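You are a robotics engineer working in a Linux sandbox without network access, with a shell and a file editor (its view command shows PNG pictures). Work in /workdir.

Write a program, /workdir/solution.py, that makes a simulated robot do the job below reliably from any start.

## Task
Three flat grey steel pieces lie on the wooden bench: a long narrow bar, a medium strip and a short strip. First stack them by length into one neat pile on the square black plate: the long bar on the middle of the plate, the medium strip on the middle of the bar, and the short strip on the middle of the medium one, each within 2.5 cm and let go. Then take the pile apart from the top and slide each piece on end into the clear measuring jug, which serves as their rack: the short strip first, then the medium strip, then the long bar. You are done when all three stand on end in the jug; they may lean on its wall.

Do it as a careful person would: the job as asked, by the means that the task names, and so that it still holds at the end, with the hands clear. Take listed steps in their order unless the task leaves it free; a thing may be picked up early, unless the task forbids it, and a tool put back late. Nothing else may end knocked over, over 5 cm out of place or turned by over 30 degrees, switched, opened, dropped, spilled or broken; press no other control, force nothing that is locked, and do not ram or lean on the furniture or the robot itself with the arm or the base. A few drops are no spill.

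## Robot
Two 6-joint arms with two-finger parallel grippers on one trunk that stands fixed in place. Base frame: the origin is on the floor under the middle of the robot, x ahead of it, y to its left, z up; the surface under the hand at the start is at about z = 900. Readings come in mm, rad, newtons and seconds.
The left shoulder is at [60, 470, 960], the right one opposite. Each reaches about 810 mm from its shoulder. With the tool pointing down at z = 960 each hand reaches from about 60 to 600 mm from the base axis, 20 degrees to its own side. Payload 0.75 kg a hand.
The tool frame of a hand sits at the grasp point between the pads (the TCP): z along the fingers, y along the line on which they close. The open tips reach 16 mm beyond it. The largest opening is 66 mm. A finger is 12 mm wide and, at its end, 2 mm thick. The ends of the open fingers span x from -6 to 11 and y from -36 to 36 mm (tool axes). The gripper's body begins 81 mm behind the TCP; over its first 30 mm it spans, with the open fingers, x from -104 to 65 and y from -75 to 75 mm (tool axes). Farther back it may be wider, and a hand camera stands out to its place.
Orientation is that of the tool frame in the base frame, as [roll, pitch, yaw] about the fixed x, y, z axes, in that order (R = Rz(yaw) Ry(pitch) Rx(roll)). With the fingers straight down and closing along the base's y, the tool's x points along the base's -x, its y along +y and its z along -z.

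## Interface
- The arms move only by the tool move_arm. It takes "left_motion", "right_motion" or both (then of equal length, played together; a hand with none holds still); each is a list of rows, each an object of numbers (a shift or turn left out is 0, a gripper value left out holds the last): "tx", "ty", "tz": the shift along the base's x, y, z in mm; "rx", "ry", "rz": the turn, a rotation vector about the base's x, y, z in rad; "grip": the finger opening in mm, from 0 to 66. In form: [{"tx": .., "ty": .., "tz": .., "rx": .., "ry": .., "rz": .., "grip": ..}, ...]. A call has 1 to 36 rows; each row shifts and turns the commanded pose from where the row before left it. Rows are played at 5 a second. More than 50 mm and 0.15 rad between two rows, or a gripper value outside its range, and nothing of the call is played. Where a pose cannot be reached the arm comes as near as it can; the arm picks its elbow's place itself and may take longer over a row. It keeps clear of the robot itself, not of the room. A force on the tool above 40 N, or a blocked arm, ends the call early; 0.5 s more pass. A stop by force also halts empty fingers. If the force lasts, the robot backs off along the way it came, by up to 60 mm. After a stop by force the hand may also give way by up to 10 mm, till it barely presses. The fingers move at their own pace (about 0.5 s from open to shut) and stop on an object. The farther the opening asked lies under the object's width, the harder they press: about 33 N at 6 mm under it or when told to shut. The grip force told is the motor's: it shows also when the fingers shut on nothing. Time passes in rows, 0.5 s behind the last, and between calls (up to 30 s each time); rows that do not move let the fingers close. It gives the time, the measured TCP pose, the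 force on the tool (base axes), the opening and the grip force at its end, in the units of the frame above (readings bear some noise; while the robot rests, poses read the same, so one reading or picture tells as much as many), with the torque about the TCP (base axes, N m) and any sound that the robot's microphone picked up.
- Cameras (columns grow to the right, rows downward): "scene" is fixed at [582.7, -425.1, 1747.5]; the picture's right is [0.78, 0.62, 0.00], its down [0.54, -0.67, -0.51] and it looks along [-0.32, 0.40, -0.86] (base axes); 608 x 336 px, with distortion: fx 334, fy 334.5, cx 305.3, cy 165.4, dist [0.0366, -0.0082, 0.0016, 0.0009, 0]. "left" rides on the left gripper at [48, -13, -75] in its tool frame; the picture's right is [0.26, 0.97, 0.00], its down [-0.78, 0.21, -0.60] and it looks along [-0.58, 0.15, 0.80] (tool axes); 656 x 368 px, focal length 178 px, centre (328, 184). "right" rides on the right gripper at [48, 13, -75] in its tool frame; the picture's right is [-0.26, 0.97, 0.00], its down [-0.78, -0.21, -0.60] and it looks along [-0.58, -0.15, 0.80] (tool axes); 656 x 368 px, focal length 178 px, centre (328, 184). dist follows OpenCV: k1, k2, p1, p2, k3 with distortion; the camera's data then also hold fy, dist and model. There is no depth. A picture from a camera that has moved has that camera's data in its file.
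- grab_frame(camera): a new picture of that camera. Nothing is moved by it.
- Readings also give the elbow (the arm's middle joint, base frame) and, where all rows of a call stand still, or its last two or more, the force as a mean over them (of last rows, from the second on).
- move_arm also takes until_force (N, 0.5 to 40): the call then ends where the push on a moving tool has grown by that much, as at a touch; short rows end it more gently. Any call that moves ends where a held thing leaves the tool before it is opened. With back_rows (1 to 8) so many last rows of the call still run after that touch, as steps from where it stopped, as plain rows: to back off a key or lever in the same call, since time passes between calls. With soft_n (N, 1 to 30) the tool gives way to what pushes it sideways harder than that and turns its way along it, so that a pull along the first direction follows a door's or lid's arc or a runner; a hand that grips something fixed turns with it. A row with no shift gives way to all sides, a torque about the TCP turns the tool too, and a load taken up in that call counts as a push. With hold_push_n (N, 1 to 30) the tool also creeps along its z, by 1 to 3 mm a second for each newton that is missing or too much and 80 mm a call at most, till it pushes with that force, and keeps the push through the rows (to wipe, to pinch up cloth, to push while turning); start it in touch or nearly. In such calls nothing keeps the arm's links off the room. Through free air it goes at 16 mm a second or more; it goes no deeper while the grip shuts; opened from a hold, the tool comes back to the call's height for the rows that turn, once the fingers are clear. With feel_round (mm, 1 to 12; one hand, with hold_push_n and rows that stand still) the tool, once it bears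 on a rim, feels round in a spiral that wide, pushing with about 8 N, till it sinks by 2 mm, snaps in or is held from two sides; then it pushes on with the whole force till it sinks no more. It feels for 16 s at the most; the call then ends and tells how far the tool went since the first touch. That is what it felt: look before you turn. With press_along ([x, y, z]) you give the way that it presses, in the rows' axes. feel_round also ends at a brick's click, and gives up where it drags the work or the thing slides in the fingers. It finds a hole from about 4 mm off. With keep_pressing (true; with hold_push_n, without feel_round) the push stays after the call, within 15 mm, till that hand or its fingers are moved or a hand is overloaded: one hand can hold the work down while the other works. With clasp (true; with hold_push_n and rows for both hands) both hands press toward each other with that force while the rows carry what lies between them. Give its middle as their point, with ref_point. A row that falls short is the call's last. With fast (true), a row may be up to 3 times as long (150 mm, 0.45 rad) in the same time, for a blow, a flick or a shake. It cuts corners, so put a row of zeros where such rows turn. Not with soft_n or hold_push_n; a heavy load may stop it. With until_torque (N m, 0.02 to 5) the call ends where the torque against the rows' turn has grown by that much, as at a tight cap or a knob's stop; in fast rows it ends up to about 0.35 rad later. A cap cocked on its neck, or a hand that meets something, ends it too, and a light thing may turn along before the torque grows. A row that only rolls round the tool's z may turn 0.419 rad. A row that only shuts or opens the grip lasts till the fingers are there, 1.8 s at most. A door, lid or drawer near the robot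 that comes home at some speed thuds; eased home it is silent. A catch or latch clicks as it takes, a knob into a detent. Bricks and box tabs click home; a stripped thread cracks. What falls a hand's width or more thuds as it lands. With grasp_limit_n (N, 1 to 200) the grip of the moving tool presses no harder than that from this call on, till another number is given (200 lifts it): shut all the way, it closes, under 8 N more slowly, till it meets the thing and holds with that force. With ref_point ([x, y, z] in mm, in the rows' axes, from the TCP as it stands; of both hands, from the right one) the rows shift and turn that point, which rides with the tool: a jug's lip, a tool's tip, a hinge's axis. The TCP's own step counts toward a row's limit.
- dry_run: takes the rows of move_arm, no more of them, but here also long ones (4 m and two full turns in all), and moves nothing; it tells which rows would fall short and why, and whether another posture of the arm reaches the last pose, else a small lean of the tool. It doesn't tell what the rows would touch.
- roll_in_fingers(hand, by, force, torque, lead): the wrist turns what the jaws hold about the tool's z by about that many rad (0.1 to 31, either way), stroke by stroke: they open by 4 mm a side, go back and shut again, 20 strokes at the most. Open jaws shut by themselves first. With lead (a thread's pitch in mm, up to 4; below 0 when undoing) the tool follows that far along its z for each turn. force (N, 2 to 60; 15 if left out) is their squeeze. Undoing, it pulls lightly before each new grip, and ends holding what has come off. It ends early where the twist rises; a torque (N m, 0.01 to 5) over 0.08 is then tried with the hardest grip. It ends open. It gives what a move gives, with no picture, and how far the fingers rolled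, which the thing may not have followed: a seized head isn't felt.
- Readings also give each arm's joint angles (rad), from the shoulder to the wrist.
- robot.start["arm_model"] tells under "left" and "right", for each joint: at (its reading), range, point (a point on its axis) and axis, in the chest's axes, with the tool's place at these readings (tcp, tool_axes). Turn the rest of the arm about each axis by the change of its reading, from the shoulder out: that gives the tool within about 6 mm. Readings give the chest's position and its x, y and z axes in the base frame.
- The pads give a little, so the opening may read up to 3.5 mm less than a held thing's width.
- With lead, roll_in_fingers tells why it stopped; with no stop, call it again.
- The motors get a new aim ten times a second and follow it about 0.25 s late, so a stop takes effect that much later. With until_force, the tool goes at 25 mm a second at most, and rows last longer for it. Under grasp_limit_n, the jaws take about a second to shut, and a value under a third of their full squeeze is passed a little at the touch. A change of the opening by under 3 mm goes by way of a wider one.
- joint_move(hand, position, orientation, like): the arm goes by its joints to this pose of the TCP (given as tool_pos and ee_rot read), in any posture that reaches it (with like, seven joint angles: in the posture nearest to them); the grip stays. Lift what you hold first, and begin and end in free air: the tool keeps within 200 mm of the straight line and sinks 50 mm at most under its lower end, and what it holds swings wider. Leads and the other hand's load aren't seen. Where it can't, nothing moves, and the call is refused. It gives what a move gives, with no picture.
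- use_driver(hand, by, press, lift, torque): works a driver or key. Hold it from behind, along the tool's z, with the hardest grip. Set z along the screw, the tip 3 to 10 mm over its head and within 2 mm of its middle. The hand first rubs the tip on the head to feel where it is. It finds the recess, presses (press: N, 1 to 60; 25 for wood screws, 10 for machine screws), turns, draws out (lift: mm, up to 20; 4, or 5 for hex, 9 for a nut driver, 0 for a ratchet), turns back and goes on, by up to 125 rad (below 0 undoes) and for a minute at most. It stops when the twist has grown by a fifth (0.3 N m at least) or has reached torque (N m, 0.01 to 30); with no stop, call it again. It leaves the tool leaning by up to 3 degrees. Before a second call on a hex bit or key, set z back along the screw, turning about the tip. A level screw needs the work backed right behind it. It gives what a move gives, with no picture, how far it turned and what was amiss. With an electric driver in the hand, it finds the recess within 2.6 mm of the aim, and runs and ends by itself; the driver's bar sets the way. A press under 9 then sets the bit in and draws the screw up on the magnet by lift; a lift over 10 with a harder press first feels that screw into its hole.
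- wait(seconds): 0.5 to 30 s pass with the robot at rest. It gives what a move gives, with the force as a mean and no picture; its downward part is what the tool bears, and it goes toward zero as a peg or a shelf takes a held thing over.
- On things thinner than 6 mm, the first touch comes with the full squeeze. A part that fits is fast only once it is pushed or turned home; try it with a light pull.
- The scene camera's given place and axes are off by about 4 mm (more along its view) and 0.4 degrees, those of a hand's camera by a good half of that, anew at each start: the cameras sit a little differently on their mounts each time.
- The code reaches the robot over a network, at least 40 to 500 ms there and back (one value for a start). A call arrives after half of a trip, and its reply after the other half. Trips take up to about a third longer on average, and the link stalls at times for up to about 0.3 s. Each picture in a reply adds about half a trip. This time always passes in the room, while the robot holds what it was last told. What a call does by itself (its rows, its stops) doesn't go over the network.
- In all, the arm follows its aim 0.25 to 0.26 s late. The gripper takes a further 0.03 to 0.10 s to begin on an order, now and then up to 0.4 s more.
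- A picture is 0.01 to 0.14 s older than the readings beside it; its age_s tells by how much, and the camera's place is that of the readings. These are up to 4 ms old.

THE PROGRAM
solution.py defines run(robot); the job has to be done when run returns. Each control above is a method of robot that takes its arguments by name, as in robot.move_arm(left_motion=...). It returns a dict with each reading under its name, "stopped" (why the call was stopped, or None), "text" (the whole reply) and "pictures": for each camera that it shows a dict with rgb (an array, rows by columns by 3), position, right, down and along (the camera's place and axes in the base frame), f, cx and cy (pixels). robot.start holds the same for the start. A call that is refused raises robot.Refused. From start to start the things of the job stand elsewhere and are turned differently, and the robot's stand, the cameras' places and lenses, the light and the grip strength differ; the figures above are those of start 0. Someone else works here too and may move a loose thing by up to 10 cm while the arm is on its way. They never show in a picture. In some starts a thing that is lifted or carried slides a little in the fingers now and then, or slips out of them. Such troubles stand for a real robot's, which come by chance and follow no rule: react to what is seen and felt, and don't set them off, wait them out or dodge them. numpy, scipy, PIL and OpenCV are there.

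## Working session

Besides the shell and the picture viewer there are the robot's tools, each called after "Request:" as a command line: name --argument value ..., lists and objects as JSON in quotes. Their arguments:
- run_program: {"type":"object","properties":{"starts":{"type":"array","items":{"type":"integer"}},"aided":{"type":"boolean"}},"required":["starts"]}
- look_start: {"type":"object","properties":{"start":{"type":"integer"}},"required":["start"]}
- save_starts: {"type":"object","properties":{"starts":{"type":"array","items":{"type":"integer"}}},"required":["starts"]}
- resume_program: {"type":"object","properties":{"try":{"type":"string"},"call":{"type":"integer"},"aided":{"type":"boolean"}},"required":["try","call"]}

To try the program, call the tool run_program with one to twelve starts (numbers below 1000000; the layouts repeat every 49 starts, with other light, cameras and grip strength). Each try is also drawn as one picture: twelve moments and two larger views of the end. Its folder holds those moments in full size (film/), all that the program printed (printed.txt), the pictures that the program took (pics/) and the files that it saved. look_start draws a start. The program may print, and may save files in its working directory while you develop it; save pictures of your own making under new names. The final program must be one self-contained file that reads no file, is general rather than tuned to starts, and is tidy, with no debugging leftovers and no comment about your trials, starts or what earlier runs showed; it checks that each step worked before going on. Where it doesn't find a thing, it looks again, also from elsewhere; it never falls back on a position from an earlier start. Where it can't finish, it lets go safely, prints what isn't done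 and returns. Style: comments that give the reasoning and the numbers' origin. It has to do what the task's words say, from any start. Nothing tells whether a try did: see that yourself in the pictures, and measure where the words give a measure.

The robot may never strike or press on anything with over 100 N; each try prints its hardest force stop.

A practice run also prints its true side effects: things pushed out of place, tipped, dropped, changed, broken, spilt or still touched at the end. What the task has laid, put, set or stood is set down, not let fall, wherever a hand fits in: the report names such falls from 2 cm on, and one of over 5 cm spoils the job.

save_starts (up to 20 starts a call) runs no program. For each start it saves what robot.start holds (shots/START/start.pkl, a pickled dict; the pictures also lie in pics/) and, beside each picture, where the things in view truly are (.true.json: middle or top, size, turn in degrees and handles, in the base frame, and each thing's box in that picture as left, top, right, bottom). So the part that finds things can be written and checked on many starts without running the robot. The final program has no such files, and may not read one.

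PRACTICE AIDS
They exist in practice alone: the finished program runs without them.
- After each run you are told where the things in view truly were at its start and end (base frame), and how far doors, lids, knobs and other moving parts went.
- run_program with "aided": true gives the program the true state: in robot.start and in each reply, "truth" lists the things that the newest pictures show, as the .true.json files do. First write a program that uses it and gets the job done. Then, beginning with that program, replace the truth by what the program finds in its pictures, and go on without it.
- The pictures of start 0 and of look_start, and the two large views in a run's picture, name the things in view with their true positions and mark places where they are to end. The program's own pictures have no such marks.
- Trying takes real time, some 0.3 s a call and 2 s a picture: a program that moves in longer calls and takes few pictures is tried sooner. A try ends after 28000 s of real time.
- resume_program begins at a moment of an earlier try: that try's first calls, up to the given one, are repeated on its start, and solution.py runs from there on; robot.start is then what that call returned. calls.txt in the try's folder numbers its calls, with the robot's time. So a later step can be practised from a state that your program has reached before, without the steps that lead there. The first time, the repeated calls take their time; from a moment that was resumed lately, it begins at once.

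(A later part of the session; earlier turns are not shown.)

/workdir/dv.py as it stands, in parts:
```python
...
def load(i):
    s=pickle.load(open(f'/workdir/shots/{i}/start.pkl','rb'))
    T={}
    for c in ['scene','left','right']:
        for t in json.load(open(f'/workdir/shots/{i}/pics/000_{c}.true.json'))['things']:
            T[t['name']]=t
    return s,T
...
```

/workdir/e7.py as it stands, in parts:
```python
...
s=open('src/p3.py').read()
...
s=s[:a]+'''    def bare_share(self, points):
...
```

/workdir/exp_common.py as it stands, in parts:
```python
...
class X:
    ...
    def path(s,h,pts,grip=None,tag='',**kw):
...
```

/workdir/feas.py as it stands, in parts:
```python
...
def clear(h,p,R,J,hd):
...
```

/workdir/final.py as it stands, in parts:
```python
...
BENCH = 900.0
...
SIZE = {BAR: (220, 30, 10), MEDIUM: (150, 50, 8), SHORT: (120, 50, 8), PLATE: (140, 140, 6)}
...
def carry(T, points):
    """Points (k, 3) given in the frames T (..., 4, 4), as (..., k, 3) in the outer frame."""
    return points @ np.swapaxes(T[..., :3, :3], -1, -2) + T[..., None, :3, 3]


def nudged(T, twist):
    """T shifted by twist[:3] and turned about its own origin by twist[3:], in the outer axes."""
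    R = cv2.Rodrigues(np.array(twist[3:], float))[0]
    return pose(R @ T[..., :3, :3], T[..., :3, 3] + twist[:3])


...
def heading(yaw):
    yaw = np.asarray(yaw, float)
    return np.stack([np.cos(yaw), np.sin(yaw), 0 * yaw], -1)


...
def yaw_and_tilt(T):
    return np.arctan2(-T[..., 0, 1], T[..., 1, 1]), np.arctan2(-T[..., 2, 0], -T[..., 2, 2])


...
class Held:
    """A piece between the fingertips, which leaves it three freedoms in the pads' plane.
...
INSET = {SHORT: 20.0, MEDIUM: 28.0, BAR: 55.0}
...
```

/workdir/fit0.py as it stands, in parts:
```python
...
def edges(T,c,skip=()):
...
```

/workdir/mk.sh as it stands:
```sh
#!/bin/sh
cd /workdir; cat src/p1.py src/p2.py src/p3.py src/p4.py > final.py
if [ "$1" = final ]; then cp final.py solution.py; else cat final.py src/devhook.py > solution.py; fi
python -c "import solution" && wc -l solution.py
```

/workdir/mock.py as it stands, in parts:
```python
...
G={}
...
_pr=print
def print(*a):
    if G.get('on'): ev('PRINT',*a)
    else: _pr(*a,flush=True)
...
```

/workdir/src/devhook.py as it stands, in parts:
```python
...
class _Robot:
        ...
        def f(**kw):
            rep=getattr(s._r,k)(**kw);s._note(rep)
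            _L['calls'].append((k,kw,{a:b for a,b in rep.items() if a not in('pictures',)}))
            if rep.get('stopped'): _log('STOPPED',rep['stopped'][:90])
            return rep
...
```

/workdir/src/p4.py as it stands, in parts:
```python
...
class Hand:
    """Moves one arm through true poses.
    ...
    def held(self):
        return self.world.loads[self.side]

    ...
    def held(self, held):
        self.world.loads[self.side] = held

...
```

Request:
run_program --starts '[483,484,485,486,487,488,489,490]' --aided true

```text
start 483: the program ran to its end; ended at 2127 s after 1238 calls; force stops 0; side effects: butt left on the floor; butt left was dropped, not set down; picture: runs/051_start483/film.png
truly, at the start (base frame, mm): sawn flat bar middle [509.0, -260.0, 905.0], turned -180.0 degrees; scaly cover plate middle [472.0, -97.0, 903.0], turned -132.0 degrees; long butt strip middle [360.0, -326.0, 904.0], turned -180.0 degrees; short butt strip middle [516.0, 302.0, 904.0], turned -180.0 degrees; water jug middle [514.0, 196.0, 972.0], turned -3.0 degrees; bench grinder switch middle [525.0, -1080.0, 928.0], turned to -7.0 degrees (shut -7.0, open 7.0)
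truly, at the end (base frame, mm): sawn flat bar middle [472.0, -96.0, 911.0], turned -156.0 degrees; scaly cover plate middle [472.0, -97.0, 903.0], turned -132.0 degrees; short butt strip middle [500.0, 200.0, 951.0], turned 125.0 degrees
truly, parts that move: bench grinder switch turns from -7 (shut) to 7 (open) degrees: -7 at the start, -7 to -7 on the way, -7 at the end; vice jaw slides from 0 (shut) to 80 (open) mm: -0 at the start, -0 to -0 on the way, -0 at the end; right fitting bench drawer slides from 0 (shut) to 415 (open) mm: 0 at the start, 0 to 0 on the way, 0 at the end; left fitting bench drawer slides from 0 (shut) to 415 (open) mm: 0 at the start, 0 to 0 on the way, 0 at the end; vice screw bar turns from 0 (shut) to 200 (open) degrees: -0 at the start, -0 to -0 on the way, -0 at the end
[134] Trying again: TEST 1 medium strip side -24 along 6 yaw 8.
[322] Trying again: TEST 2 short strip side 2 along 2 yaw -3.
[444] Trying again: TEST 3 short strip from the arc 5 side 57.
[654] Trying again: TEST 4 medium strip from the arc 6 side -56.
[996] Trying again: not found: medium strip.
[1229] Trying again: not found: medium strip.
[1444] Trying again: not found: medium strip.
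[1678] Trying again: not found: medium strip.
[1915] Trying again: not found: medium strip.
[2118] Given up: not found: medium strip. Not done: standing the medium strip in the jug, standing the long bar in the jug.
END ('lon', 0, 906.0, 299) ('med', 0, 0.0, 312) ('sho', 132, 904.0, 2)
calls 1238 looks 192 cpu 273

start 484: the program ran to its end; ended at 858 s after 702 calls; force stops 0; side effects: none; picture: runs/051_start484/film.png
truly, at the start (base frame, mm): sawn flat bar middle [457.0, -33.0, 905.0], turned 180.0 degrees; scaly cover plate middle [526.0, 95.0, 903.0], turned 12.0 degrees; long butt strip middle [477.0, -133.0, 904.0], turned 180.0 degrees; short butt strip middle [381.0, 430.0, 904.0], turned 180.0 degrees; water jug middle [495.0, 301.0, 972.0], turned 20.0 degrees
truly, at the end (base frame, mm): sawn flat bar middle [496.0, 285.0, 1002.0], turned 144.0 degrees; scaly cover plate middle [526.0, 95.0, 903.0], turned 12.0 degrees; long butt strip middle [490.0, 290.0, 971.0], turned -35.0 degrees; water jug middle [498.0, 299.0, 972.0], turned 20.0 degrees
truly, parts that move: vice jaw slides from 0 (shut) to 80 (open) mm: -0 at the start, -0 to -0 on the way, -0 at the end
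[228] Trying again: TEST 1 medium strip side -31 along 2 yaw -10.
[339] Trying again: TEST 2 short strip side -1 along -5 yaw 4.
[411] Trying again: TEST 3 short strip from the arc 6 side -8.
[570] Trying again: TEST 4 medium strip from the arc 3 side -33.
[856] Done: the pile was built, and all three pieces stand in the jug.
END ('lon', 120, 904.0, 14) ('med', 120, 904.0, 6) ('sho', 105, 904.0, 26)
calls 702 looks 81 cpu 36

start 485: the program ran to its end; ended at 1014 s after 819 calls; force stops 0; side effects: none; picture: runs/051_start485/film.png
truly, at the start (base frame, mm): sawn flat bar middle [487.0, -22.0, 905.0], turned -180.0 degrees; scaly cover plate middle [460.0, 122.0, 903.0], turned -13.0 degrees; long butt strip middle [330.0, -107.0, 904.0], turned -180.0 degrees; short butt strip middle [427.0, 481.0, 904.0], turned -180.0 degrees; water jug middle [376.0, 334.0, 972.0], turned 153.0 degrees; left fitting bench drawer middle [448.0, 529.0, 778.0], slid to 0.0 (shut 0.0, open 415.0); safety goggles middle [760.0, 500.0, 937.0], turned -90.0 degrees; steel offcut middle [737.0, 283.0, 918.0], turned -110.0 degrees; scrap dish middle [760.0, 260.0, 921.0], turned -180.0 degrees; steel offcut middle [784.0, 283.0, 918.0], turned -180.0 degrees; steel offcut middle [787.0, 236.0, 918.0], turned -40.0 degrees
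truly, at the end (base frame, mm): sawn flat bar middle [407.0, 320.0, 1001.0], turned -24.0 degrees; scaly cover plate middle [458.0, 125.0, 903.0], turned -12.0 degrees; long butt strip middle [401.0, 325.0, 971.0], turned 156.0 degrees; short butt strip middle [420.0, 314.0, 963.0], turned -24.0 degrees; water jug middle [381.0, 335.0, 972.0], turned 150.0 degrees
truly, parts that move: left fitting bench drawer slides from 0 (shut) to 415 (open) mm: 0 at the start, 0 to 0 on the way, 0 at the end; vice jaw slides from 0 (shut) to 80 (open) mm: -0 at the start, -0 to -0 on the way, -0 at the end; right fitting bench drawer slides from 0 (shut) to 415 (open) mm: 0 at the start, 0 to 0 on the way, 0 at the end; vice screw bar turns from 0 (shut) to 200 (open) degrees: -0 at the start, -0 to -0 on the way, -0 at the end
[65] Trying again: the short strip does not lie as it did.
[94] Trying again: the short strip does not lie as it did.
[128] Trying again: the short strip does not lie at the height thought.
[477] Trying again: the medium strip does not lie as it did.
[523] Trying again: TEST 1 medium strip side 32 along 68 yaw 2.
[632] Trying again: TEST 2 short strip side 0 along 10 yaw -2.
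[686] Trying again: TEST 3 short strip from the arc 4 side -4.
[819] Trying again: TEST 4 medium strip from the arc 4 side 54.
[1005] Done: the pile was built, and all three pieces stand in the jug.
END ('lon', 120, 904.0, 15) ('med', 120, 904.0, 7) ('sho', 106, 904.0, 29)
calls 819 looks 113 cpu 94

start 486: the program ran to its end; ended at 895 s after 599 calls; force stops 0; side effects: none; picture: runs/051_start486/film.png
truly, at the start (base frame, mm): sawn flat bar middle [570.0, -144.0, 905.0], turned -180.0 degrees; scaly cover plate middle [338.0, -94.0, 903.0], turned -90.0 degrees; long butt strip middle [491.0, -316.0, 904.0], turned -180.0 degrees; short butt strip middle [380.0, 337.0, 904.0], turned -180.0 degrees; jug top [355.0, 133.0, 904.0], turned -18.0 degrees; water jug middle [369.0, 128.0, 972.0], turned -18.0 degrees
truly, at the end (base frame, mm): sawn flat bar middle [362.0, 113.0, 1002.0], turned 121.0 degrees; scaly cover plate middle [338.0, -94.0, 903.0], turned -90.0 degrees; long butt strip middle [362.0, 121.0, 971.0], turned 121.0 degrees; short butt strip middle [372.0, 104.0, 963.0], turned -59.0 degrees
truly, parts that move: vice jaw slides from 0 (shut) to 80 (open) mm: -0 at the start, -0 to -0 on the way, -0 at the end; right fitting bench drawer slides from 0 (shut) to 415 (open) mm: 0 at the start, 0 to 0 on the way, 0 at the end; vice screw bar turns from 0 (shut) to 200 (open) degrees: -0 at the start, -0 to -0 on the way, -0 at the end
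[160] Trying again: TEST 1 medium strip side -23 along 6 yaw 6.
[368] Trying again: the short strip has slipped out of the fingers.
[471] Trying again: TEST 2 short strip from the arc 4 side 11.
[649] Trying again: TEST 3 medium strip from the arc 4 side -32.
[893] Done: the pile was built, and all three pieces stand in the jug.
END ('lon', 119, 904.0, 16) ('med', 119, 904.0, 8) ('sho', 106, 904.0, 28)
calls 599 looks 64 cpu 32

start 487: the program ran to its end; ended at 770 s after 546 calls; force stops 0; side effects: none; picture: runs/051_start487/film.png
truly, at the start (base frame, mm): sawn flat bar middle [510.0, -76.0, 905.0], turned 180.0 degrees; scaly cover plate middle [347.0, 47.0, 903.0], turned 106.0 degrees; long butt strip middle [347.0, -171.0, 904.0], turned 180.0 degrees; short butt strip middle [473.0, 454.0, 904.0], turned 180.0 degrees; water jug middle [352.0, 287.0, 972.0], turned -27.0 degrees
truly, at the end (base frame, mm): sawn flat bar middle [350.0, 282.0, 1003.0], turned 147.0 degrees; scaly cover plate middle [347.0, 47.0, 903.0], turned 106.0 degrees; long butt strip middle [355.0, 279.0, 975.0], turned 147.0 degrees; short butt strip middle [365.0, 275.0, 963.0], turned -33.0 degrees; vice jaw middle [255.0, 770.0, 970.0], slid to -0.0 (shut 0.0, open 80.0); vice screw bar middle [180.0, 770.0, 946.0], turned to -0.0 degrees (shut 0.0, open 200.0); water jug middle [354.0, 284.0, 972.0], turned -25.0 degrees
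truly, parts that move: vice jaw slides from 0 (shut) to 80 (open) mm: -0 at the start, -0 to -0 on the way, -0 at the end; vice screw bar turns from 0 (shut) to 200 (open) degrees: -0 at the start, -0 to -0 on the way, -0 at the end
[131] Trying again: TEST 1 medium strip side -26 along 7 yaw -4.
[263] Trying again: TEST 2 short strip side -0 along 3 yaw 2.
[354] Trying again: TEST 3 short strip from the arc 4 side -3.
[530] Trying again: TEST 4 medium strip from the arc 5 side -6.
[767] Done: the pile was built, and all three pieces stand in the jug.
END ('lon', 118, 904.0, 12) ('med', 111, 904.0, 17) ('sho', 106, 904.0, 28)
calls 546 looks 57 cpu 25

start 488: the program ran to its end; ended at 638 s after 514 calls; force stops 0; side effects: none; picture: runs/051_start488/film.png
truly, at the start (base frame, mm): sawn flat bar middle [423.0, -190.0, 905.0], turned 180.0 degrees; scaly cover plate middle [446.0, -57.0, 903.0], turned -14.0 degrees; long butt strip middle [479.0, -303.0, 904.0], turned 180.0 degrees; short butt strip middle [436.0, 326.0, 904.0], turned 180.0 degrees; water jug middle [529.0, 193.0, 972.0], turned 82.0 degrees
truly, at the end (base frame, mm): sawn flat bar middle [545.0, 162.0, 1011.0], turned 147.0 degrees; scaly cover plate middle [446.0, -57.0, 903.0], turned -14.0 degrees; long butt strip middle [546.0, 163.0, 977.0], turned 147.0 degrees; short butt strip middle [554.0, 161.0, 963.0], turned -33.0 degrees
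truly, parts that move: vice jaw slides from 0 (shut) to 80 (open) mm: -0 at the start, -0 to -0 on the way, -0 at the end; vice screw bar turns from 0 (shut) to 200 (open) degrees: -0 at the start, -0 to -0 on the way, -0 at the end; left fitting bench drawer slides from 0 (shut) to 415 (open) mm: 0 at the start, 0 to 0 on the way, 0 at the end; right fitting bench drawer slides from 0 (shut) to 415 (open) mm: 0 at the start, 0 to 0 on the way, 0 at the end
[126] Trying again: TEST 1 medium strip side 12 along 8 yaw 7.
[260] Trying again: TEST 2 short strip side -1 along 14 yaw -3.
[325] Trying again: the short strip has slipped out of the fingers.
[453] Trying again: the medium strip has slipped out of the fingers.
[636] Done: the pile was built, and all three pieces stand in the jug.
END ('lon', 107, 904.0, 24) ('med', 106, 904.0, 24) ('sho', 103, 904.0, 32)
calls 514 looks 55 cpu 24

start 489: the program ran to its end; ended at 790 s after 571 calls; force stops 0; side effects: none; picture: runs/051_start489/film.png
truly, at the start (base frame, mm): sawn flat bar middle [547.0, -205.0, 905.0], turned 180.0 degrees; scaly cover plate middle [327.0, -95.0, 903.0], turned -163.0 degrees; long butt strip middle [424.0, -302.0, 904.0], turned 180.0 degrees; short butt strip middle [381.0, 247.0, 904.0], turned 180.0 degrees; water jug middle [460.0, 113.0, 972.0], turned -97.0 degrees; bench grinder switch middle [474.0, -1080.0, 928.0], turned to -7.0 degrees (shut -7.0, open 7.0); bench grinder wheels middle [550.0, -1080.0, 1025.0], turned to 0.0 degrees (shut 0.0, open 180.0)
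truly, at the end (base frame, mm): sawn flat bar middle [479.0, 106.0, 1011.0], turned 139.0 degrees; scaly cover plate middle [327.0, -95.0, 903.0], turned -163.0 degrees; long butt strip middle [479.0, 108.0, 977.0], turned 140.0 degrees; short butt strip middle [490.0, 104.0, 964.0], turned -41.0 degrees
truly, parts that move: bench grinder switch turns from -7 (shut) to 7 (open) degrees: -7 at the start, -7 to -7 on the way, -7 at the end; bench grinder wheels turns from 0 (shut) to 180 (open) degrees: 0 at the start, 0 to 0 on the way, 0 at the end; right fitting bench drawer slides from 0 (shut) to 415 (open) mm: 0 at the start, 0 to 0 on the way, 0 at the end; vice jaw slides from 0 (shut) to 80 (open) mm: -0 at the start, -0 to -0 on the way, -0 at the end; vice screw bar turns from 0 (shut) to 200 (open) degrees: -0 at the start, -0 to -0 on the way, -0 at the end; left fitting bench drawer slides from 0 (shut) to 415 (open) mm: 0 at the start, 0 to 0 on the way, 0 at the end
[134] Trying again: TEST 1 medium strip side 39 along 11 yaw -15.
[252] Trying again: TEST 2 short strip side 2 along -9 yaw -1.
[337] Trying again: TEST 3 short strip from the arc 3 side 15.
[501] Trying again: TEST 4 medium strip from the arc 4 side 6.
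[662] Trying again: the long bar has slipped out of the fingers.
[788] Done: the pile was built, and all three pieces stand in the jug.
END ('lon', 107, 904.0, 24) ('med', 107, 904.0, 22) ('sho', 101, 904.0, 33)
calls 571 looks 62 cpu 27

start 490: the program ran to its end; ended at 1174 s after 810 calls; force stops 0; side effects: none; picture: runs/051_start490/film.png
truly, at the start (base frame, mm): sawn flat bar middle [341.0, -247.0, 905.0], turned -180.0 degrees; scaly cover plate middle [390.0, -137.0, 903.0], turned -180.0 degrees; long butt strip middle [469.0, -309.0, 904.0], turned -180.0 degrees; short butt strip middle [384.0, 268.0, 904.0], turned -180.0 degrees; jug top [360.0, 70.0, 904.0], turned -136.0 degrees; water jug middle [349.0, 60.0, 972.0], turned -136.0 degrees
truly, at the end (base frame, mm): sawn flat bar middle [372.0, 54.0, 1004.0], turned 129.0 degrees; scaly cover plate middle [390.0, -137.0, 903.0], turned -180.0 degrees; long butt strip middle [377.0, 44.0, 977.0], turned 128.0 degrees; short butt strip middle [385.0, 38.0, 963.0], turned 128.0 degrees
truly, parts that move: vice jaw slides from 0 (shut) to 80 (open) mm: -0 at the start, -0 to -0 on the way, -0 at the end; right fitting bench drawer slides from 0 (shut) to 415 (open) mm: 0 at the start, 0 to 0 on the way, 0 at the end; vice screw bar turns from 0 (shut) to 200 (open) degrees: -0 at the start, -0 to -0 on the way, -0 at the end; left fitting bench drawer slides from 0 (shut) to 415 (open) mm: 0 at the start, 0 to 0 on the way, 0 at the end
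[168] Trying again: TEST 1 medium strip side -11 along -12 yaw -12.
[417] Trying again: TEST 2 short strip side 1 along 5 yaw -4.
[554] Trying again: TEST 3 short strip from the arc 6 side -16.
[814] Trying again: the medium strip does not lie as it did.
[915] Trying again: TEST 4 medium strip from the arc 4 side 17.
[1172] Done: the pile was built, and all three pieces stand in the jug.
END ('lon', 118, 904.0, 11) ('med', 108, 904.0, 22) ('sho', 103, 904.0, 32)
calls 810 looks 91 cpu 54
```

```bash
cd /workdir && export OMP_NUM_THREADS=1 && grep -n "TEST 4" -B12 -A10 runs/051_start483/log.txt | cut -c1-190; python - <<'EOF'
import pickle
L=pickle.load(open('runs/051_start483/log.pkl','rb'))
for k,c in enumerate(L['calls']):
    r=c[2]
    if isinstance(r,dict) and 635<r.get('clock',0)<680:
        print(k,c[0],r['clock'],r.get('left_tool_pos'),r.get('left_gripper_width'),[(t['centre'],t.get('tilt'),t.get('yaw')) for t in r.get('truth',[]) if 'long butt' in t['name']])
EOF
```

```text
208-[463   613]   grip (66.0,) -> 65.8
209-[464   613]   look#50 right cam [0.1 0.5 0.6] conf f,jug,med,pla  seen med pla[  5.  -10.1   0.4] jug[  4.2 -11.1   0. ] lon[  5.3 -10.   -0.2] med[  3.  -11.7   0.2] H5 0.2s
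210-[464   613] pick  left medium strip -47.00
211-[467   621]   travel right [ 300. -560. 1180.] yt[-21.  11.] off [-1.   1.1 -0.6] room 640 el 80
212-[470   630]   travel left [364.  33. 962.] yt[-120.   10.] off [0.2 2.  0.2] room 52 el 52
213-[471   630]   look#51 left cam [ 0.7 -0.7  1.1] conf f,lon,med,pla  seen med pla[  4.9 -10.3   0.4] jug[  4.1 -11.    0. ] lon[  5.4 -10.   -0.1] med[  3.5 -10.4   0.3] H5 0.1s
214-[472   632]   grip (np.float64(66.0),) -> 65.2
215-[481   641]   lower -> 1.7 off [0.4 0.8 1.7] el 57
216-[482   641]   look#52 left cam [-0.1  0.3  0.1] conf f,lon,med,pla  seen med pla[  4.9 -10.3   0.4] jug[  4.1 -11.    0. ] lon[  5.4 -10.   -0.1] med[  3.6 -10.2   0.3] H5 0.1s
217-[483   643]   grip (0, 14.0) -> 50.1
218-[487   650]   grip (66.0,) -> 66.0
219-[490   654]   grip (0,) -> 0.2
220:[490   654] PRINT Trying again: TEST 4 medium strip from the arc 6 side -56.
221-[490   654] free_hands 
222-[491   655]   grip (66.0,) -> 66.2
223-[492   656]   grip (66.0,) -> 65.8
224-[492   656] take_stock 
225-[496   666]   travel left [ 300.  560. 1180.] yt[21. 11.] off [-0.3 -1.8  0.5] room 335 el 79
226-[497   666]   look#53 scene cam [-0.1  0.1 -0.2] conf jug,lon,pla med=0.28 seen jug,lon,pla pla[  4.9 -10.3   0.4] jug[  4.  -11.2   0. ] lon[  5.8 -10.2   0. ] H5 0.2s
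227-[500   674]   travel right [ 200.  -90. 1130.] yt[105.  10.] off [ 0.  -1.   0.5] room 312 el 58
228-[501   674]   look#54 right cam [0.4 0.1 0.1] conf f,lon,pla med=0.33 seen  pla[  4.9 -10.3   0.3] jug[  4.1 -11.    0. ] lon[ 5.8 -9.9 -0.2] H5 0.3s
229-[504   683]   travel right [ 300. -560. 1180.] yt[-21.  11.] off [ 0.4 -0.6 -0.3] room 640 el 80
230-[507   691]   travel left [ 280.  180. 1210.] yt[-88.  10.] off [ 0.4 -0.5  0.9] room 188 el 48
475 move_arm 635.8 [357.7, 39.3, 921.8] 65.2 [([335.0, -1.0, 904.0], 0, -120.0)]
476 move_arm 637.0 [357.2, 39.2, 918.9] 65.2 [([335.0, -1.0, 904.0], 0, -120.0)]
477 move_arm 638.0 [356.8, 39.1, 917.4] 65.1 [([335.0, -1.0, 904.0], 0, -120.0)]
478 move_arm 639.0 [357.1, 39.2, 917.3] 65.3 [([335.0, -1.0, 904.0], 0, -120.0)]
479 move_arm 639.9 [357.2, 39.0, 917.3] 64.8 [([335.0, -1.0, 904.0], 0, -120.0)]
480 move_arm 640.9 [357.3, 38.9, 917.3] 64.8 [([335.0, -1.0, 904.0], 0, -120.0)]
482 move_arm 643.4 [357.4, 38.1, 917.1] 50.1 [([335.0, -1.0, 904.0], 0, -119.0)]
483 move_arm 645.6 [349.3, 21.9, 988.2] 50.0 [([328.0, -14.0, 947.0], 35, -121.0)]
484 move_arm 647.2 [316.5, 37.1, 988.7] 49.7 [([297.0, 6.0, 941.0], 44, -121.0)]
485 move_arm 648.6 [300.1, 51.0, 986.8] 49.7 [([286.0, 28.0, 931.0], 58, -122.0)]
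486 move_arm 649.8 [299.3, 50.3, 994.7] 66.0 [([316.0, -48.0, 15.0], 19, -10.0)]
487 move_arm 651.0 [299.3, 50.5, 994.6] 66.0 [([317.0, -52.0, 4.0], 0, -7.0)]
488 move_arm 652.4 [299.1, 50.4, 1019.3] 66.0 [([317.0, -52.0, 4.0], 0, -7.0)]
489 move_arm 653.8 [300.2, 50.6, 1022.7] 0.2 [([317.0, -52.0, 4.0], 0, -7.0)]
490 move_arm 655.2 [300.4, 50.5, 1023.2] 66.2 [([317.0, -52.0, 4.0], 0, -7.0)]
491 move_arm 656.2 [300.3, 50.6, 1023.6] 66.2 [([317.0, -52.0, 4.0], 0, -7.0)]
492 move_arm 657.5 [302.3, 74.8, 1032.6] 66.2 [([317.0, -52.0, 4.0], 0, -7.0)]
493 move_arm 663.3 [297.0, 503.4, 1151.4] 66.2 [([317.0, -52.0, 4.0], 0, -7.0)]
494 move_arm 664.3 [297.3, 522.5, 1160.3] 66.2 [([317.0, -52.0, 4.0], 0, -7.0)]
495 move_arm 665.6 [295.7, 565.9, 1177.3] 66.2 [([317.0, -52.0, 4.0], 0, -7.0)]
497 move_arm 668.1 [295.9, 566.7, 1178.2] 66.2 [([317.0, -52.0, 4.0], 0, -7.0)]
498 move_arm 673.1 [296.2, 566.9, 1179.3] 66.2 [([317.0, -52.0, 4.0], 0, -7.0)]
499 move_arm 674.5 [296.2, 567.0, 1179.4] 66.2 [([317.0, -52.0, 4.0], 0, -7.0)]
501 move_arm 676.5 [296.2, 567.1, 1179.6] 66.2 [([317.0, -52.0, 4.0], 0, -7.0)]
```

View /workdir/runs/051_start483/film.png

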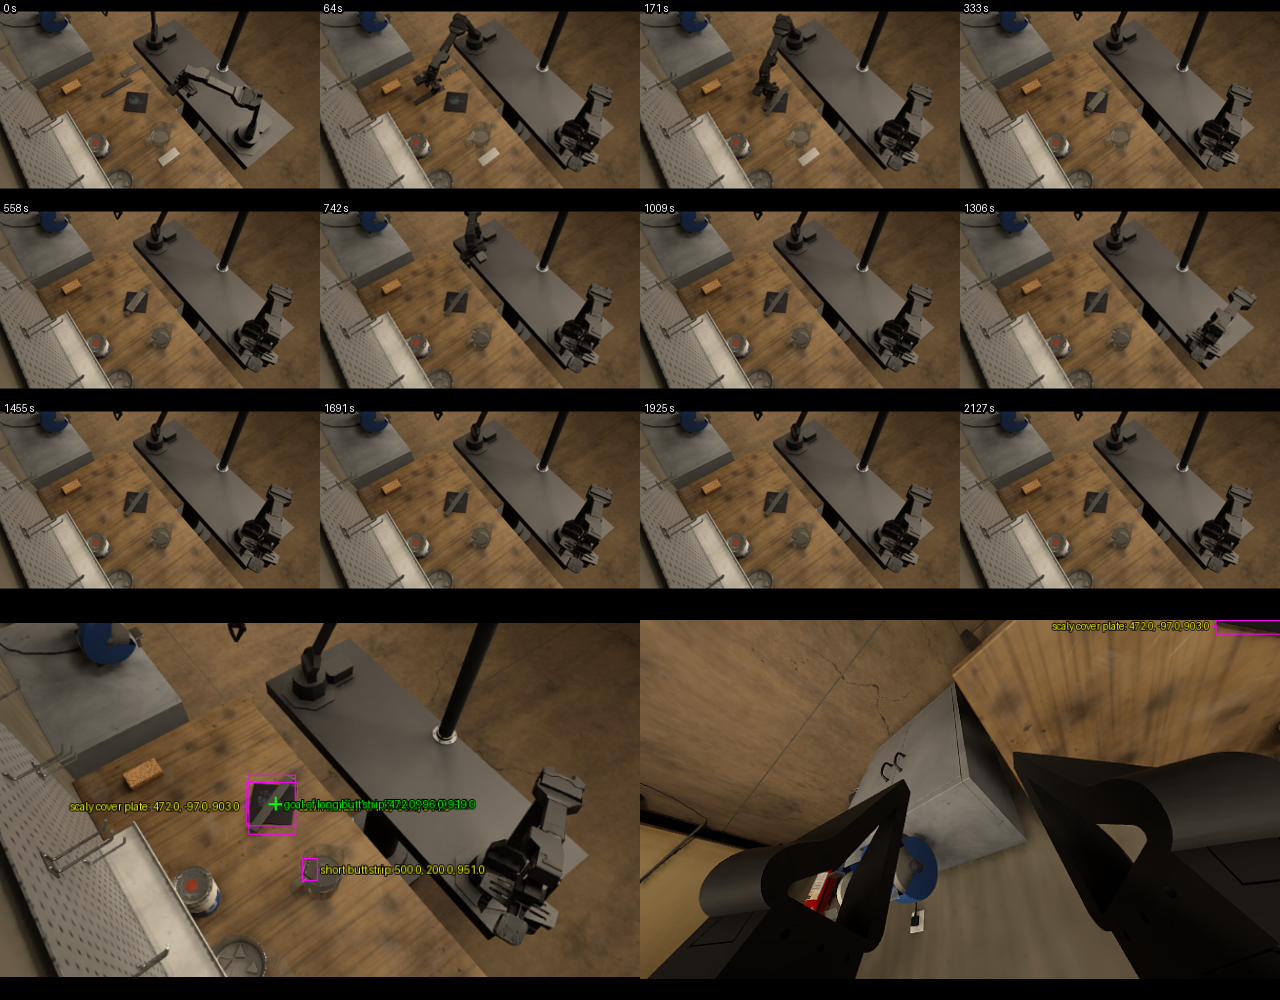

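```bash
cd /workdir && export OMP_NUM_THREADS=1 && ./mk.sh && cat > t74.py <<'EOF'
"""Exposure of carried pieces to the bench's front edge, in the mock."""
import sys
from scipy.stats import norm
src=open('mock.py').read()
head,main=src.split("if __name__=='__main__':")
exec(head)
_c=Hand.call
EX=[]
def call2(s,rows,driven=0.,**o):
    if s.held and 'grip' not in rows[0]:
        T=s.world.readings[s.side];k=[f.name for f in traceback.extract_stack() if f.name in('pick','put','stand_up','slide_in','lay_down','inspect')]
        for r in rows:
            T=nudged(T,np.array([r.get(q,0) for q in('tx','ty','tz','rx','ry','rz')]));F=T@s.held.frame;c=F[:3,3];L=SIZE[s.held.name][0]
            if 'stand_up' in k or s.held.hangs:
                tips=carry(T,Held.TIPS[None])[0];h=heading(yaw_and_tilt(T)[0]);up=min((tips[2]-BENCH)/(L-INSET[s.held.name]),1)
                foot=tips+h*(L-INSET[s.held.name])*np.sqrt(1-min(up,.97)**2)
                p=norm.cdf((300-(foot-h*L/2)[0])/25)*(1-.3*(up>.95))+.3*(up>.95)*norm.cdf((300-(foot+h*L/2)[0])/25)
                p=max(p,norm.cdf((300-foot[0])/12)*(up>.6))
            else: p=norm.cdf((300-c[0])/20)
            EX.append((k[0]+':'+s.held.name[:3],p))
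    return _c(s,rows,driven,**o)
Hand.call=call2
_run=run
TOT=[]
def run(r):
    EX.clear();_run(r);d={}
    for k,p in EX: d[k]=d.get(k,0)+p/len(EX)
    TOT.append(sum(d.values()))
    _pr(i,'picks',G['picks'],'%.3f'%TOT[-1],{k:round(float(v),3) for k,v in d.items() if v>.01},[e for e in G['ev'] if 'pick' in e and 'end' in e and TOT[-1]>.05 and '-e' in sys.argv],flush=True)
exec("if 1:"+main)
_pr('mean',np.mean(TOT))
EOF
(python t74.py 0 24 1 -n -e > o1.txt 2>&1 & python t74.py 25 48 1 -n -e > o2.txt 2>&1; wait); cat o1.txt o2.txt | cut -c1-330
```

```text
2432 solution.py
0 picks 7 0.018 {'slide_in:sho': 0.01} []
1 picks 7 0.017 {'slide_in:lon': 0.013} []
2 picks 6 0.000 {} []
3 picks 6 0.038 {'slide_in:lon': 0.035} []
4 picks 7 0.034 {'slide_in:lon': 0.022} []
5 picks 6 0.149 {'stand_up:lon': 0.041, 'slide_in:lon': 0.102} ['pick l sho end [403.  -3.  -0.] 5', 'pick l med end [403.  -3.  -0.] 4', 'pick l lon end [403.  -3.  -0.] 7']
6 picks 8 0.020 {} []
7 picks 7 0.050 {'slide_in:lon': 0.016} ['pick l sho end [444. -14. -96.] 7', 'pick l med end [444. -14.  84.] 8', 'pick l lon end [444. -14.  84.] 9']
8 picks 10 0.051 {'slide_in:lon': 0.012} ['pick l sho end [ 340. -160.  120.] 26', 'pick l med end [ 340. -160.  120.] 21', 'pick l lon end [ 340. -130.  120.] 7']
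9 picks 7 0.114 {'stand_up:lon': 0.059, 'slide_in:lon': 0.045} ['pick l sho end [443. -94. -18.] 30', 'pick l med end [443. -94. -18.] 30', 'pick l lon end [443. -94. -18.] 33']
10 picks 8 0.026 {'slide_in:lon': 0.023} []
11 picks 6 0.257 {'pick:sho': 0.013, 'put:sho': 0.067, 'stand_up:sho': 0.022, 'slide_in:sho': 0.013, 'stand_up:med': 0.024, 'slide_in:med': 0.024, 'stand_up:lon': 0.03, 'slide_in:lon': 0.052} ['pick l sho end [ 316. -120.  -54.] 4', 'pick l med end [ 316. -120.  126.] 4', 'pick l lon end [ 316. -120.  126.] 6']
12 picks 6 0.022 {'put:sho': 0.013} []
13 picks 6 0.006 {} []
14 picks 7 0.058 {'put:sho': 0.046} ['pick r sho end [ 413. -209.   -0.] 0', 'pick r med end [ 413. -209.   -0.] 0', 'pick r lon end [ 413. -209.   -0.] 0']
15 picks 6 0.051 {'put:sho': 0.012, 'slide_in:lon': 0.014} ['pick l sho end [ 355. -100.  -48.] 4', 'pick l med end [ 355. -100.  132.] 4', 'pick l lon end [ 355. -100.  132.] 6']
16 picks 6 0.031 {'put:sho': 0.017} []
17 picks 10 0.002 {} []
18 picks 6 0.044 {'stand_up:lon': 0.015} []
19 picks 6 0.006 {} []
20 picks 6 0.071 {'stand_up:med': 0.012, 'stand_up:lon': 0.025, 'slide_in:lon': 0.01} ['pick l sho end [ 328.   71. -114.] 0', 'pick l med end [328.  71.  66.] 0', 'pick l lon end [328.  71.  66.] 0']
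21 picks 6 0.133 {'stand_up:sho': 0.015, 'stand_up:med': 0.025, 'slide_in:med': 0.015, 'stand_up:lon': 0.038, 'slide_in:lon': 0.027} ['pick l sho end [ 325. -127.  -54.] 6', 'pick l med end [ 325. -127.  126.] 9', 'pick l lon end [ 325. -127.  126.] 6']
22 picks 6 0.154 {'slide_in:sho': 0.023, 'slide_in:med': 0.031, 'stand_up:lon': 0.019, 'slide_in:lon': 0.081} ['pick l sho end [396.  -6.  -6.] 3', 'pick l med end [396.  -6.  -6.] 2', 'pick l lon end [396.  -6.  -6.] 3']
23 picks 6 0.123 {'stand_up:lon': 0.048, 'slide_in:lon': 0.063} ['pick l sho end [440. -35.  -6.] 16', 'pick l med end [440. -35.  -6.] 15', 'pick l lon end [440. -35.  -6.] 16']
24 picks 6 0.114 {'stand_up:lon': 0.019, 'slide_in:lon': 0.092} ['pick l sho end [390. -14.  -6.] 4', 'pick l med end [390. -14.  -6.] 2', 'pick l lon end [390. -14.  -6.] 5']
mean 0.06356677365205757
25 picks 6 0.056 {'slide_in:sho': 0.01, 'slide_in:med': 0.018, 'slide_in:lon': 0.026} ['pick l sho end [ 406.   40. -102.] 0', 'pick l med end [406.  40.  78.] 0', 'pick l lon end [406.  40.  78.] 0']
26 picks 6 0.140 {'put:sho': 0.016, 'stand_up:sho': 0.021, 'stand_up:med': 0.026, 'slide_in:med': 0.012, 'stand_up:lon': 0.028, 'slide_in:lon': 0.024} ['pick l sho end [319. -73. -48.] 1', 'pick l med end [319. -73. 132.] 0', 'pick l lon end [319. -73. 132.] 0']
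27 picks 8 0.010 {} []
28 picks 6 0.001 {} []
29 picks 9 0.007 {} []
30 picks 8 0.007 {} []
31 picks 6 0.033 {'slide_in:lon': 0.018} []
32 picks 10 0.059 {'lay_down:sho': 0.013, 'slide_in:med': 0.011, 'slide_in:lon': 0.011} ['pick l sho end [ 473.  171. -180.] 15', 'pick l sho end [340. -40. -30.] 0', 'pick l med end [340. -40. -30.] 0', 'pick l lon end [340. -70. 120.] 1']
33 picks 6 0.051 {'pick:sho': 0.017, 'put:sho': 0.02} ['pick l sho end [ 373.   60. -120.] 0', 'pick l med end [373.  60.  60.] 0', 'pick l lon end [373.  60.  60.] 0']
34 picks 6 0.001 {} []
35 picks 6 0.000 {} []
36 picks 7 0.039 {'put:sho': 0.029} []
37 picks 6 0.004 {} []
38 picks 8 0.094 {'stand_up:sho': 0.087} ['pick r sho end [ 340.  170. -150.] 54', 'pick r sho end [ 450. -218.   -0.] 0', 'pick r med end [ 450. -218.   -0.] 0', 'pick r lon end [ 450. -218.   -0.] 0']
39 picks 10 0.005 {} []
40 picks 6 0.066 {'put:sho': 0.011, 'stand_up:lon': 0.011, 'slide_in:lon': 0.025} ['pick l sho end [ 360. -147.  -54.] 15', 'pick l med end [ 360. -147.  126.] 11', 'pick l lon end [ 360. -147.  126.] 17']
41 picks 10 0.011 {} []
42 picks 7 0.014 {'lay_down:sho': 0.01} []
43 picks 8 0.005 {} []
44 picks 8 0.022 {} []
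45 picks 6 0.084 {'stand_up:sho': 0.01, 'stand_up:lon': 0.018, 'slide_in:lon': 0.031} ['pick l sho end [338. -94. -48.] 3', 'pick l med end [338. -94. 132.] 2', 'pick l lon end [338. -94. 132.] 5']
46 picks 6 0.130 {'slide_in:sho': 0.015, 'slide_in:med': 0.023, 'stand_up:lon': 0.025, 'slide_in:lon': 0.056} ['pick l sho end [ 347.   47. -120.] 0', 'pick l med end [347.  47.  60.] 0', 'pick l lon end [347.  47.  60.] 0']
47 picks 6 0.001 {} []
48 picks 6 0.083 {'put:sho': 0.034, 'stand_up:sho': 0.01, 'stand_up:lon': 0.011, 'slide_in:lon': 0.01} ['pick l sho end [327. -95. -78.] 3', 'pick l med end [327. -95. 102.] 2', 'pick l lon end [327. -95. 102.] 4']
mean 0.03850278092043605
```

```bash
cd /workdir && export OMP_NUM_THREADS=1 && cat > t75.py <<'EOF'
import glob,json,re,collections
REF={'vice jaw':305,'vice screw bar':230,'right fitting bench drawer':498,'left fitting bench drawer':498,'bench grinder switch':525,'bench grinder wheels':600,'safety goggles':810,'scrap dish':810}
E=collections.defaultdict(collections.Counter)
for f in glob.glob('shots/*/pics/*.true.json')+glob.glob('shots/*/*.true.json'):
    i=int(f.split('/')[1]);d=json.load(open(f));d=d if isinstance(d,list) else d.get('things',d)
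    for t in d:
        if t['name'] in REF: E[i%49][int(round((300+(t.get('centre') or t.get('middle'))[0]-REF[t['name']])/10)*10)]+=1
print({k:dict(v) for k,v in sorted(E.items())})
json.dump({k:v.most_common(1)[0][0] for k,v in E.items()},open('dev/edges.json','w'))
EOF
python t75.py
```

```text
{1: {250: 21}, 4: {250: 12}, 12: {250: 3}, 13: {300: 12}, 14: {250: 12}, 15: {250: 6}, 19: {300: 12}, 23: {250: 12}, 26: {250: 6}, 28: {300: 12}, 35: {300: 18}, 36: {300: 12}, 38: {300: 27}, 41: {300: 12}, 42: {300: 15}, 43: {250: 3}, 44: {250: 15}, 46: {250: 6}, 47: {300: 6}, 48: {250: 9}}
```

```bash
cd /workdir && export OMP_NUM_THREADS=1 && cat >> t75.py <<'EOF'
import pickle,os
for d in sorted(glob.glob('runs/*_start*')+glob.glob('keep/*_start*'),reverse=True):
    i=int(d.split('start')[1])%49
    if i in E or not os.path.exists(d+'/log.pkl'): continue
    try: L=pickle.load(open(d+'/log.pkl','rb'))
    except Exception: continue
    for c in L['calls']:
        for t in (c[2].get('truth') or []) if isinstance(c[2],dict) else []:
            if t['name'] in REF: E[i][int(round((300+t['centre'][0]-REF[t['name']])/10)*10)]+=1
json.dump({k:v.most_common(1)[0][0] for k,v in E.items()},open('dev/edges.json','w'))
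print({k:v.most_common(1)[0][0] for k,v in sorted(E.items())},[k for k in range(49) if k not in E])
EOF
python t75.py | tail -1
```

```text
{0: 250, 1: 250, 2: 250, 3: 250, 4: 250, 5: 250, 6: 250, 7: 250, 8: 250, 9: 250, 10: 250, 11: 250, 12: 250, 13: 300, 14: 250, 15: 250, 16: 250, 17: 300, 18: 250, 19: 300, 20: 250, 21: 250, 22: 250, 23: 250, 24: 250, 25: 250, 26: 250, 27: 250, 28: 300, 29: 300, 30: 250, 31: 250, 32: 250, 33: 250, 34: 300, 35: 300, 36: 300, 37: 250, 38: 300, 39: 250, 40: 250, 41: 300, 42: 300, 43: 250, 44: 250, 45: 250, 46: 250, 47: 300, 48: 250} []
```

```bash
cd /workdir && export OMP_NUM_THREADS=1 && sed -i 's/(300-/(EDGE[str(i)]-/g; s/^EX=\[\]/EX=[];import json;EDGE=json.load(open("dev\/edges.json"))/' t74.py && (python t74.py 0 24 1 -n -e > o1.txt 2>&1 & python t74.py 25 48 1 -n -e > o2.txt 2>&1; wait); cat o1.txt o2.txt | awk '$4>0.015 || $1=="mean"' | cut -c1-260
```

```text
5 picks 6 0.055 {'stand_up:lon': 0.02, 'slide_in:lon': 0.034} ['pick l sho end [403.  -3.  -0.] 5', 'pick l med end [403.  -3.  -0.] 4', 'pick l lon end [403.  -3.  -0.] 7']
9 picks 7 0.061 {'stand_up:lon': 0.043, 'slide_in:lon': 0.018} ['pick l sho end [443. -94. -18.] 30', 'pick l med end [443. -94. -18.] 30', 'pick l lon end [443. -94. -18.] 33']
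11 picks 6 0.018 {} []
21 picks 6 0.017 {} []
22 picks 6 0.029 {'slide_in:lon': 0.02} []
23 picks 6 0.073 {'stand_up:lon': 0.029, 'slide_in:lon': 0.044} ['pick l sho end [440. -35.  -6.] 16', 'pick l med end [440. -35.  -6.] 15', 'pick l lon end [440. -35.  -6.] 16']
24 picks 6 0.040 {'slide_in:lon': 0.036} []
mean 0.01302334820775071
36 picks 7 0.039 {'put:sho': 0.029} []
38 picks 8 0.094 {'stand_up:sho': 0.087} ['pick r sho end [ 340.  170. -150.] 54', 'pick r sho end [ 450. -218.   -0.] 0', 'pick r med end [ 450. -218.   -0.] 0', 'pick r lon end [ 450. -218.   -0.] 0']
mean 0.008579247887032815
```

```bash
cd /workdir && ./mk.sh final && mkdir -p bak/c14c && cp src/*.py final.py bak/c14c/ && awk 'length>120{print FILENAME": "FNR}' solution.py; grep -n "open(\|truth\|pickle\|_log\|TEST\|time\.sleep" solution.py; python -m pyflakes solution.py 2>/dev/null; diff <(cat bak/c13a/p[1-4].py) solution.py | grep '^>' | cut -c1-130
```

```text
2344 solution.py
>     def doubt(self, names):
>         """Allow for these things having been nudged since the last pictures."""
>         for name in names:
> # Costs are counted so that LIMIT uses up a margin, and a second handling costs RELAY.
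> # Several costs may add up, but nothing is tried beyond UTMOST.
> LIMIT, RELAY, UTMOST = 100.0, 40.0, 150.0
> # Where a piece's foot goes, from the jug's axis away from the hand, and how it leans that way when it
> # is let go: by twice the 4 degrees at which a strip topples, so all three come to lean on the far wall
> # like books. On the wet floor a foot skids once its piece leans by some 20 degrees, so it is stood as
> # near that wall as the fingers have room for.
> STANCE = {SHORT: (19.0, 7.5 * DEG), MEDIUM: (20.0, 8.5 * DEG), BAR: (16.0, 8.5 * DEG)}
> def ranked(cost):
>     """A move's cost, raised if it would not be tried, so that a detour of several moves is preferred."""
>     return cost + UTMOST * (cost > UTMOST)
> 
> 
>         # On its way the piece should not come nearer to anything that it does not pass over.
>         nearer = np.maximum(crowding.max(0) - max(crowding[0, 0] + 10, 50), 0)
>         free = (nearer < RELAY) & (self.bare_share(self.footprint(name, ends, 0.0)) > 0.8)
>         on_the_way = nearer + crowding[-1] + 2 * LIMIT * left_on + length(shifts) / 10
>         return T, cost + np.where(free, on_the_way, np.inf)[:, None, None]
>         Without `onward`, any place will do where it can be picked up again. It is carried by its middle,
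>         or hanging by its end, or dragged. Returns the cost in all, the arm, the kind of move, its detail,
>         and the free spots with the cost of going on from each.
>             middles[side] = ranked(self.grips(side, name, places, BENCH, 0.0)[1].min(-2))
>             ends[side] = ranked(self.grips(side, name, places, BENCH, end)[1].min((-2, -1)))
>         ahead = ranked(onward(places)) if onward else np.minimum(*middles.values()).min(-1)
>             by_drag = ranked(self.dragging(side, name)[1].min((-2, -1))) + dragged
>             choices += [((ranked(self.picks(side, name, 0.0)[1]) + by_tilt).min(), side, "middle", by_tilt),
>                         (ranked(self.picks(side, name, end)[1].min()) + RELAY + by_swing.min(), side, "end", swing),
>     def in_jug(self, held, yaw, height, entry_lean, share=1.0):
>         """Poses that have a hanging piece's foot at these heights on its way into the jug.
> 
>         The foot enters just short of the axis, and on its way down goes this `share` of the way to its place.
>         """
>         foot, lean = STANCE[held.name]
>         depth = np.clip(1 - (height - JUG_FLOOR) / (JUG_RIM + 25 - JUG_FLOOR), 0, 1)
>         ahead = (foot + 10) * share * depth - 10
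>         points = self.world.frame(JUG)[:3, 3] + heading(yaw) * ahead[..., None] + UP * np.asarray(height)[..., None]
>         return hand_pose(points, yaw, held.swing - entry_lean - (lean - entry_lean) * depth, held.foot)
>         """The cost of sliding a hanging piece into the jug, and the lean at which it enters.
>         entries = np.arange(0, -41, -10) * DEG
>                         entries[:, None])
>         cost = self.cost(side, T, SIZE[held.name][1] + 6, held, hollow=True, room=12).max(-1) - entries * 25
>         return cost.min(-1), entries[np.argmin(cost, -1)]
>         world.doubt(PIECES)
>             if cost[best] > UTMOST:
>         self.planner.vain_grips = []  # if there is nothing better, they deserve another try
>         def plan():  # what comes later bears on the choice, but not on whether it is tried
>             total = ranked(cost) + np.minimum(onward - np.min(onward), LIMIT)
>             return poses, total - total.min() + cost.flat[total.argmin()]
>         if touch is not None and touch > 3:  # closer fingers may pass what they have met beside the piece
>             hand.grip(SIZE[name][1] + 3)
>             touch = hand.descend(grip, 8.0 if on_bench else 0.0)
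>     def relay(self, name, onward=None, direct=np.inf):
>         if min(cost, ranked(direct)) > 2 * LIMIT:  # it may be hemmed in, so a neighbour gives way first
>             if any(self.relay(other, direct=UTMOST) for other in self.world.neighbours(name)):
>                 self.relay(name, onward)
>         if cost + RELAY * (direct < UTMOST) >= ranked(direct):
>                 if not self.relay(name):
>             cost, lean = planner.slide_in(hand.side, hand.held, yaw)
>             def way(height):  # after a miss the foot keeps more to the middle
>                 return planner.in_jug(held, yaw, JUG_FLOOR + height, lean, 1 - misses % 3 / 2)
>             try:  # if the piece before has skidded, it takes some 20 N to wedge this foot in at the wall
>         world.doubt([JUG])
```

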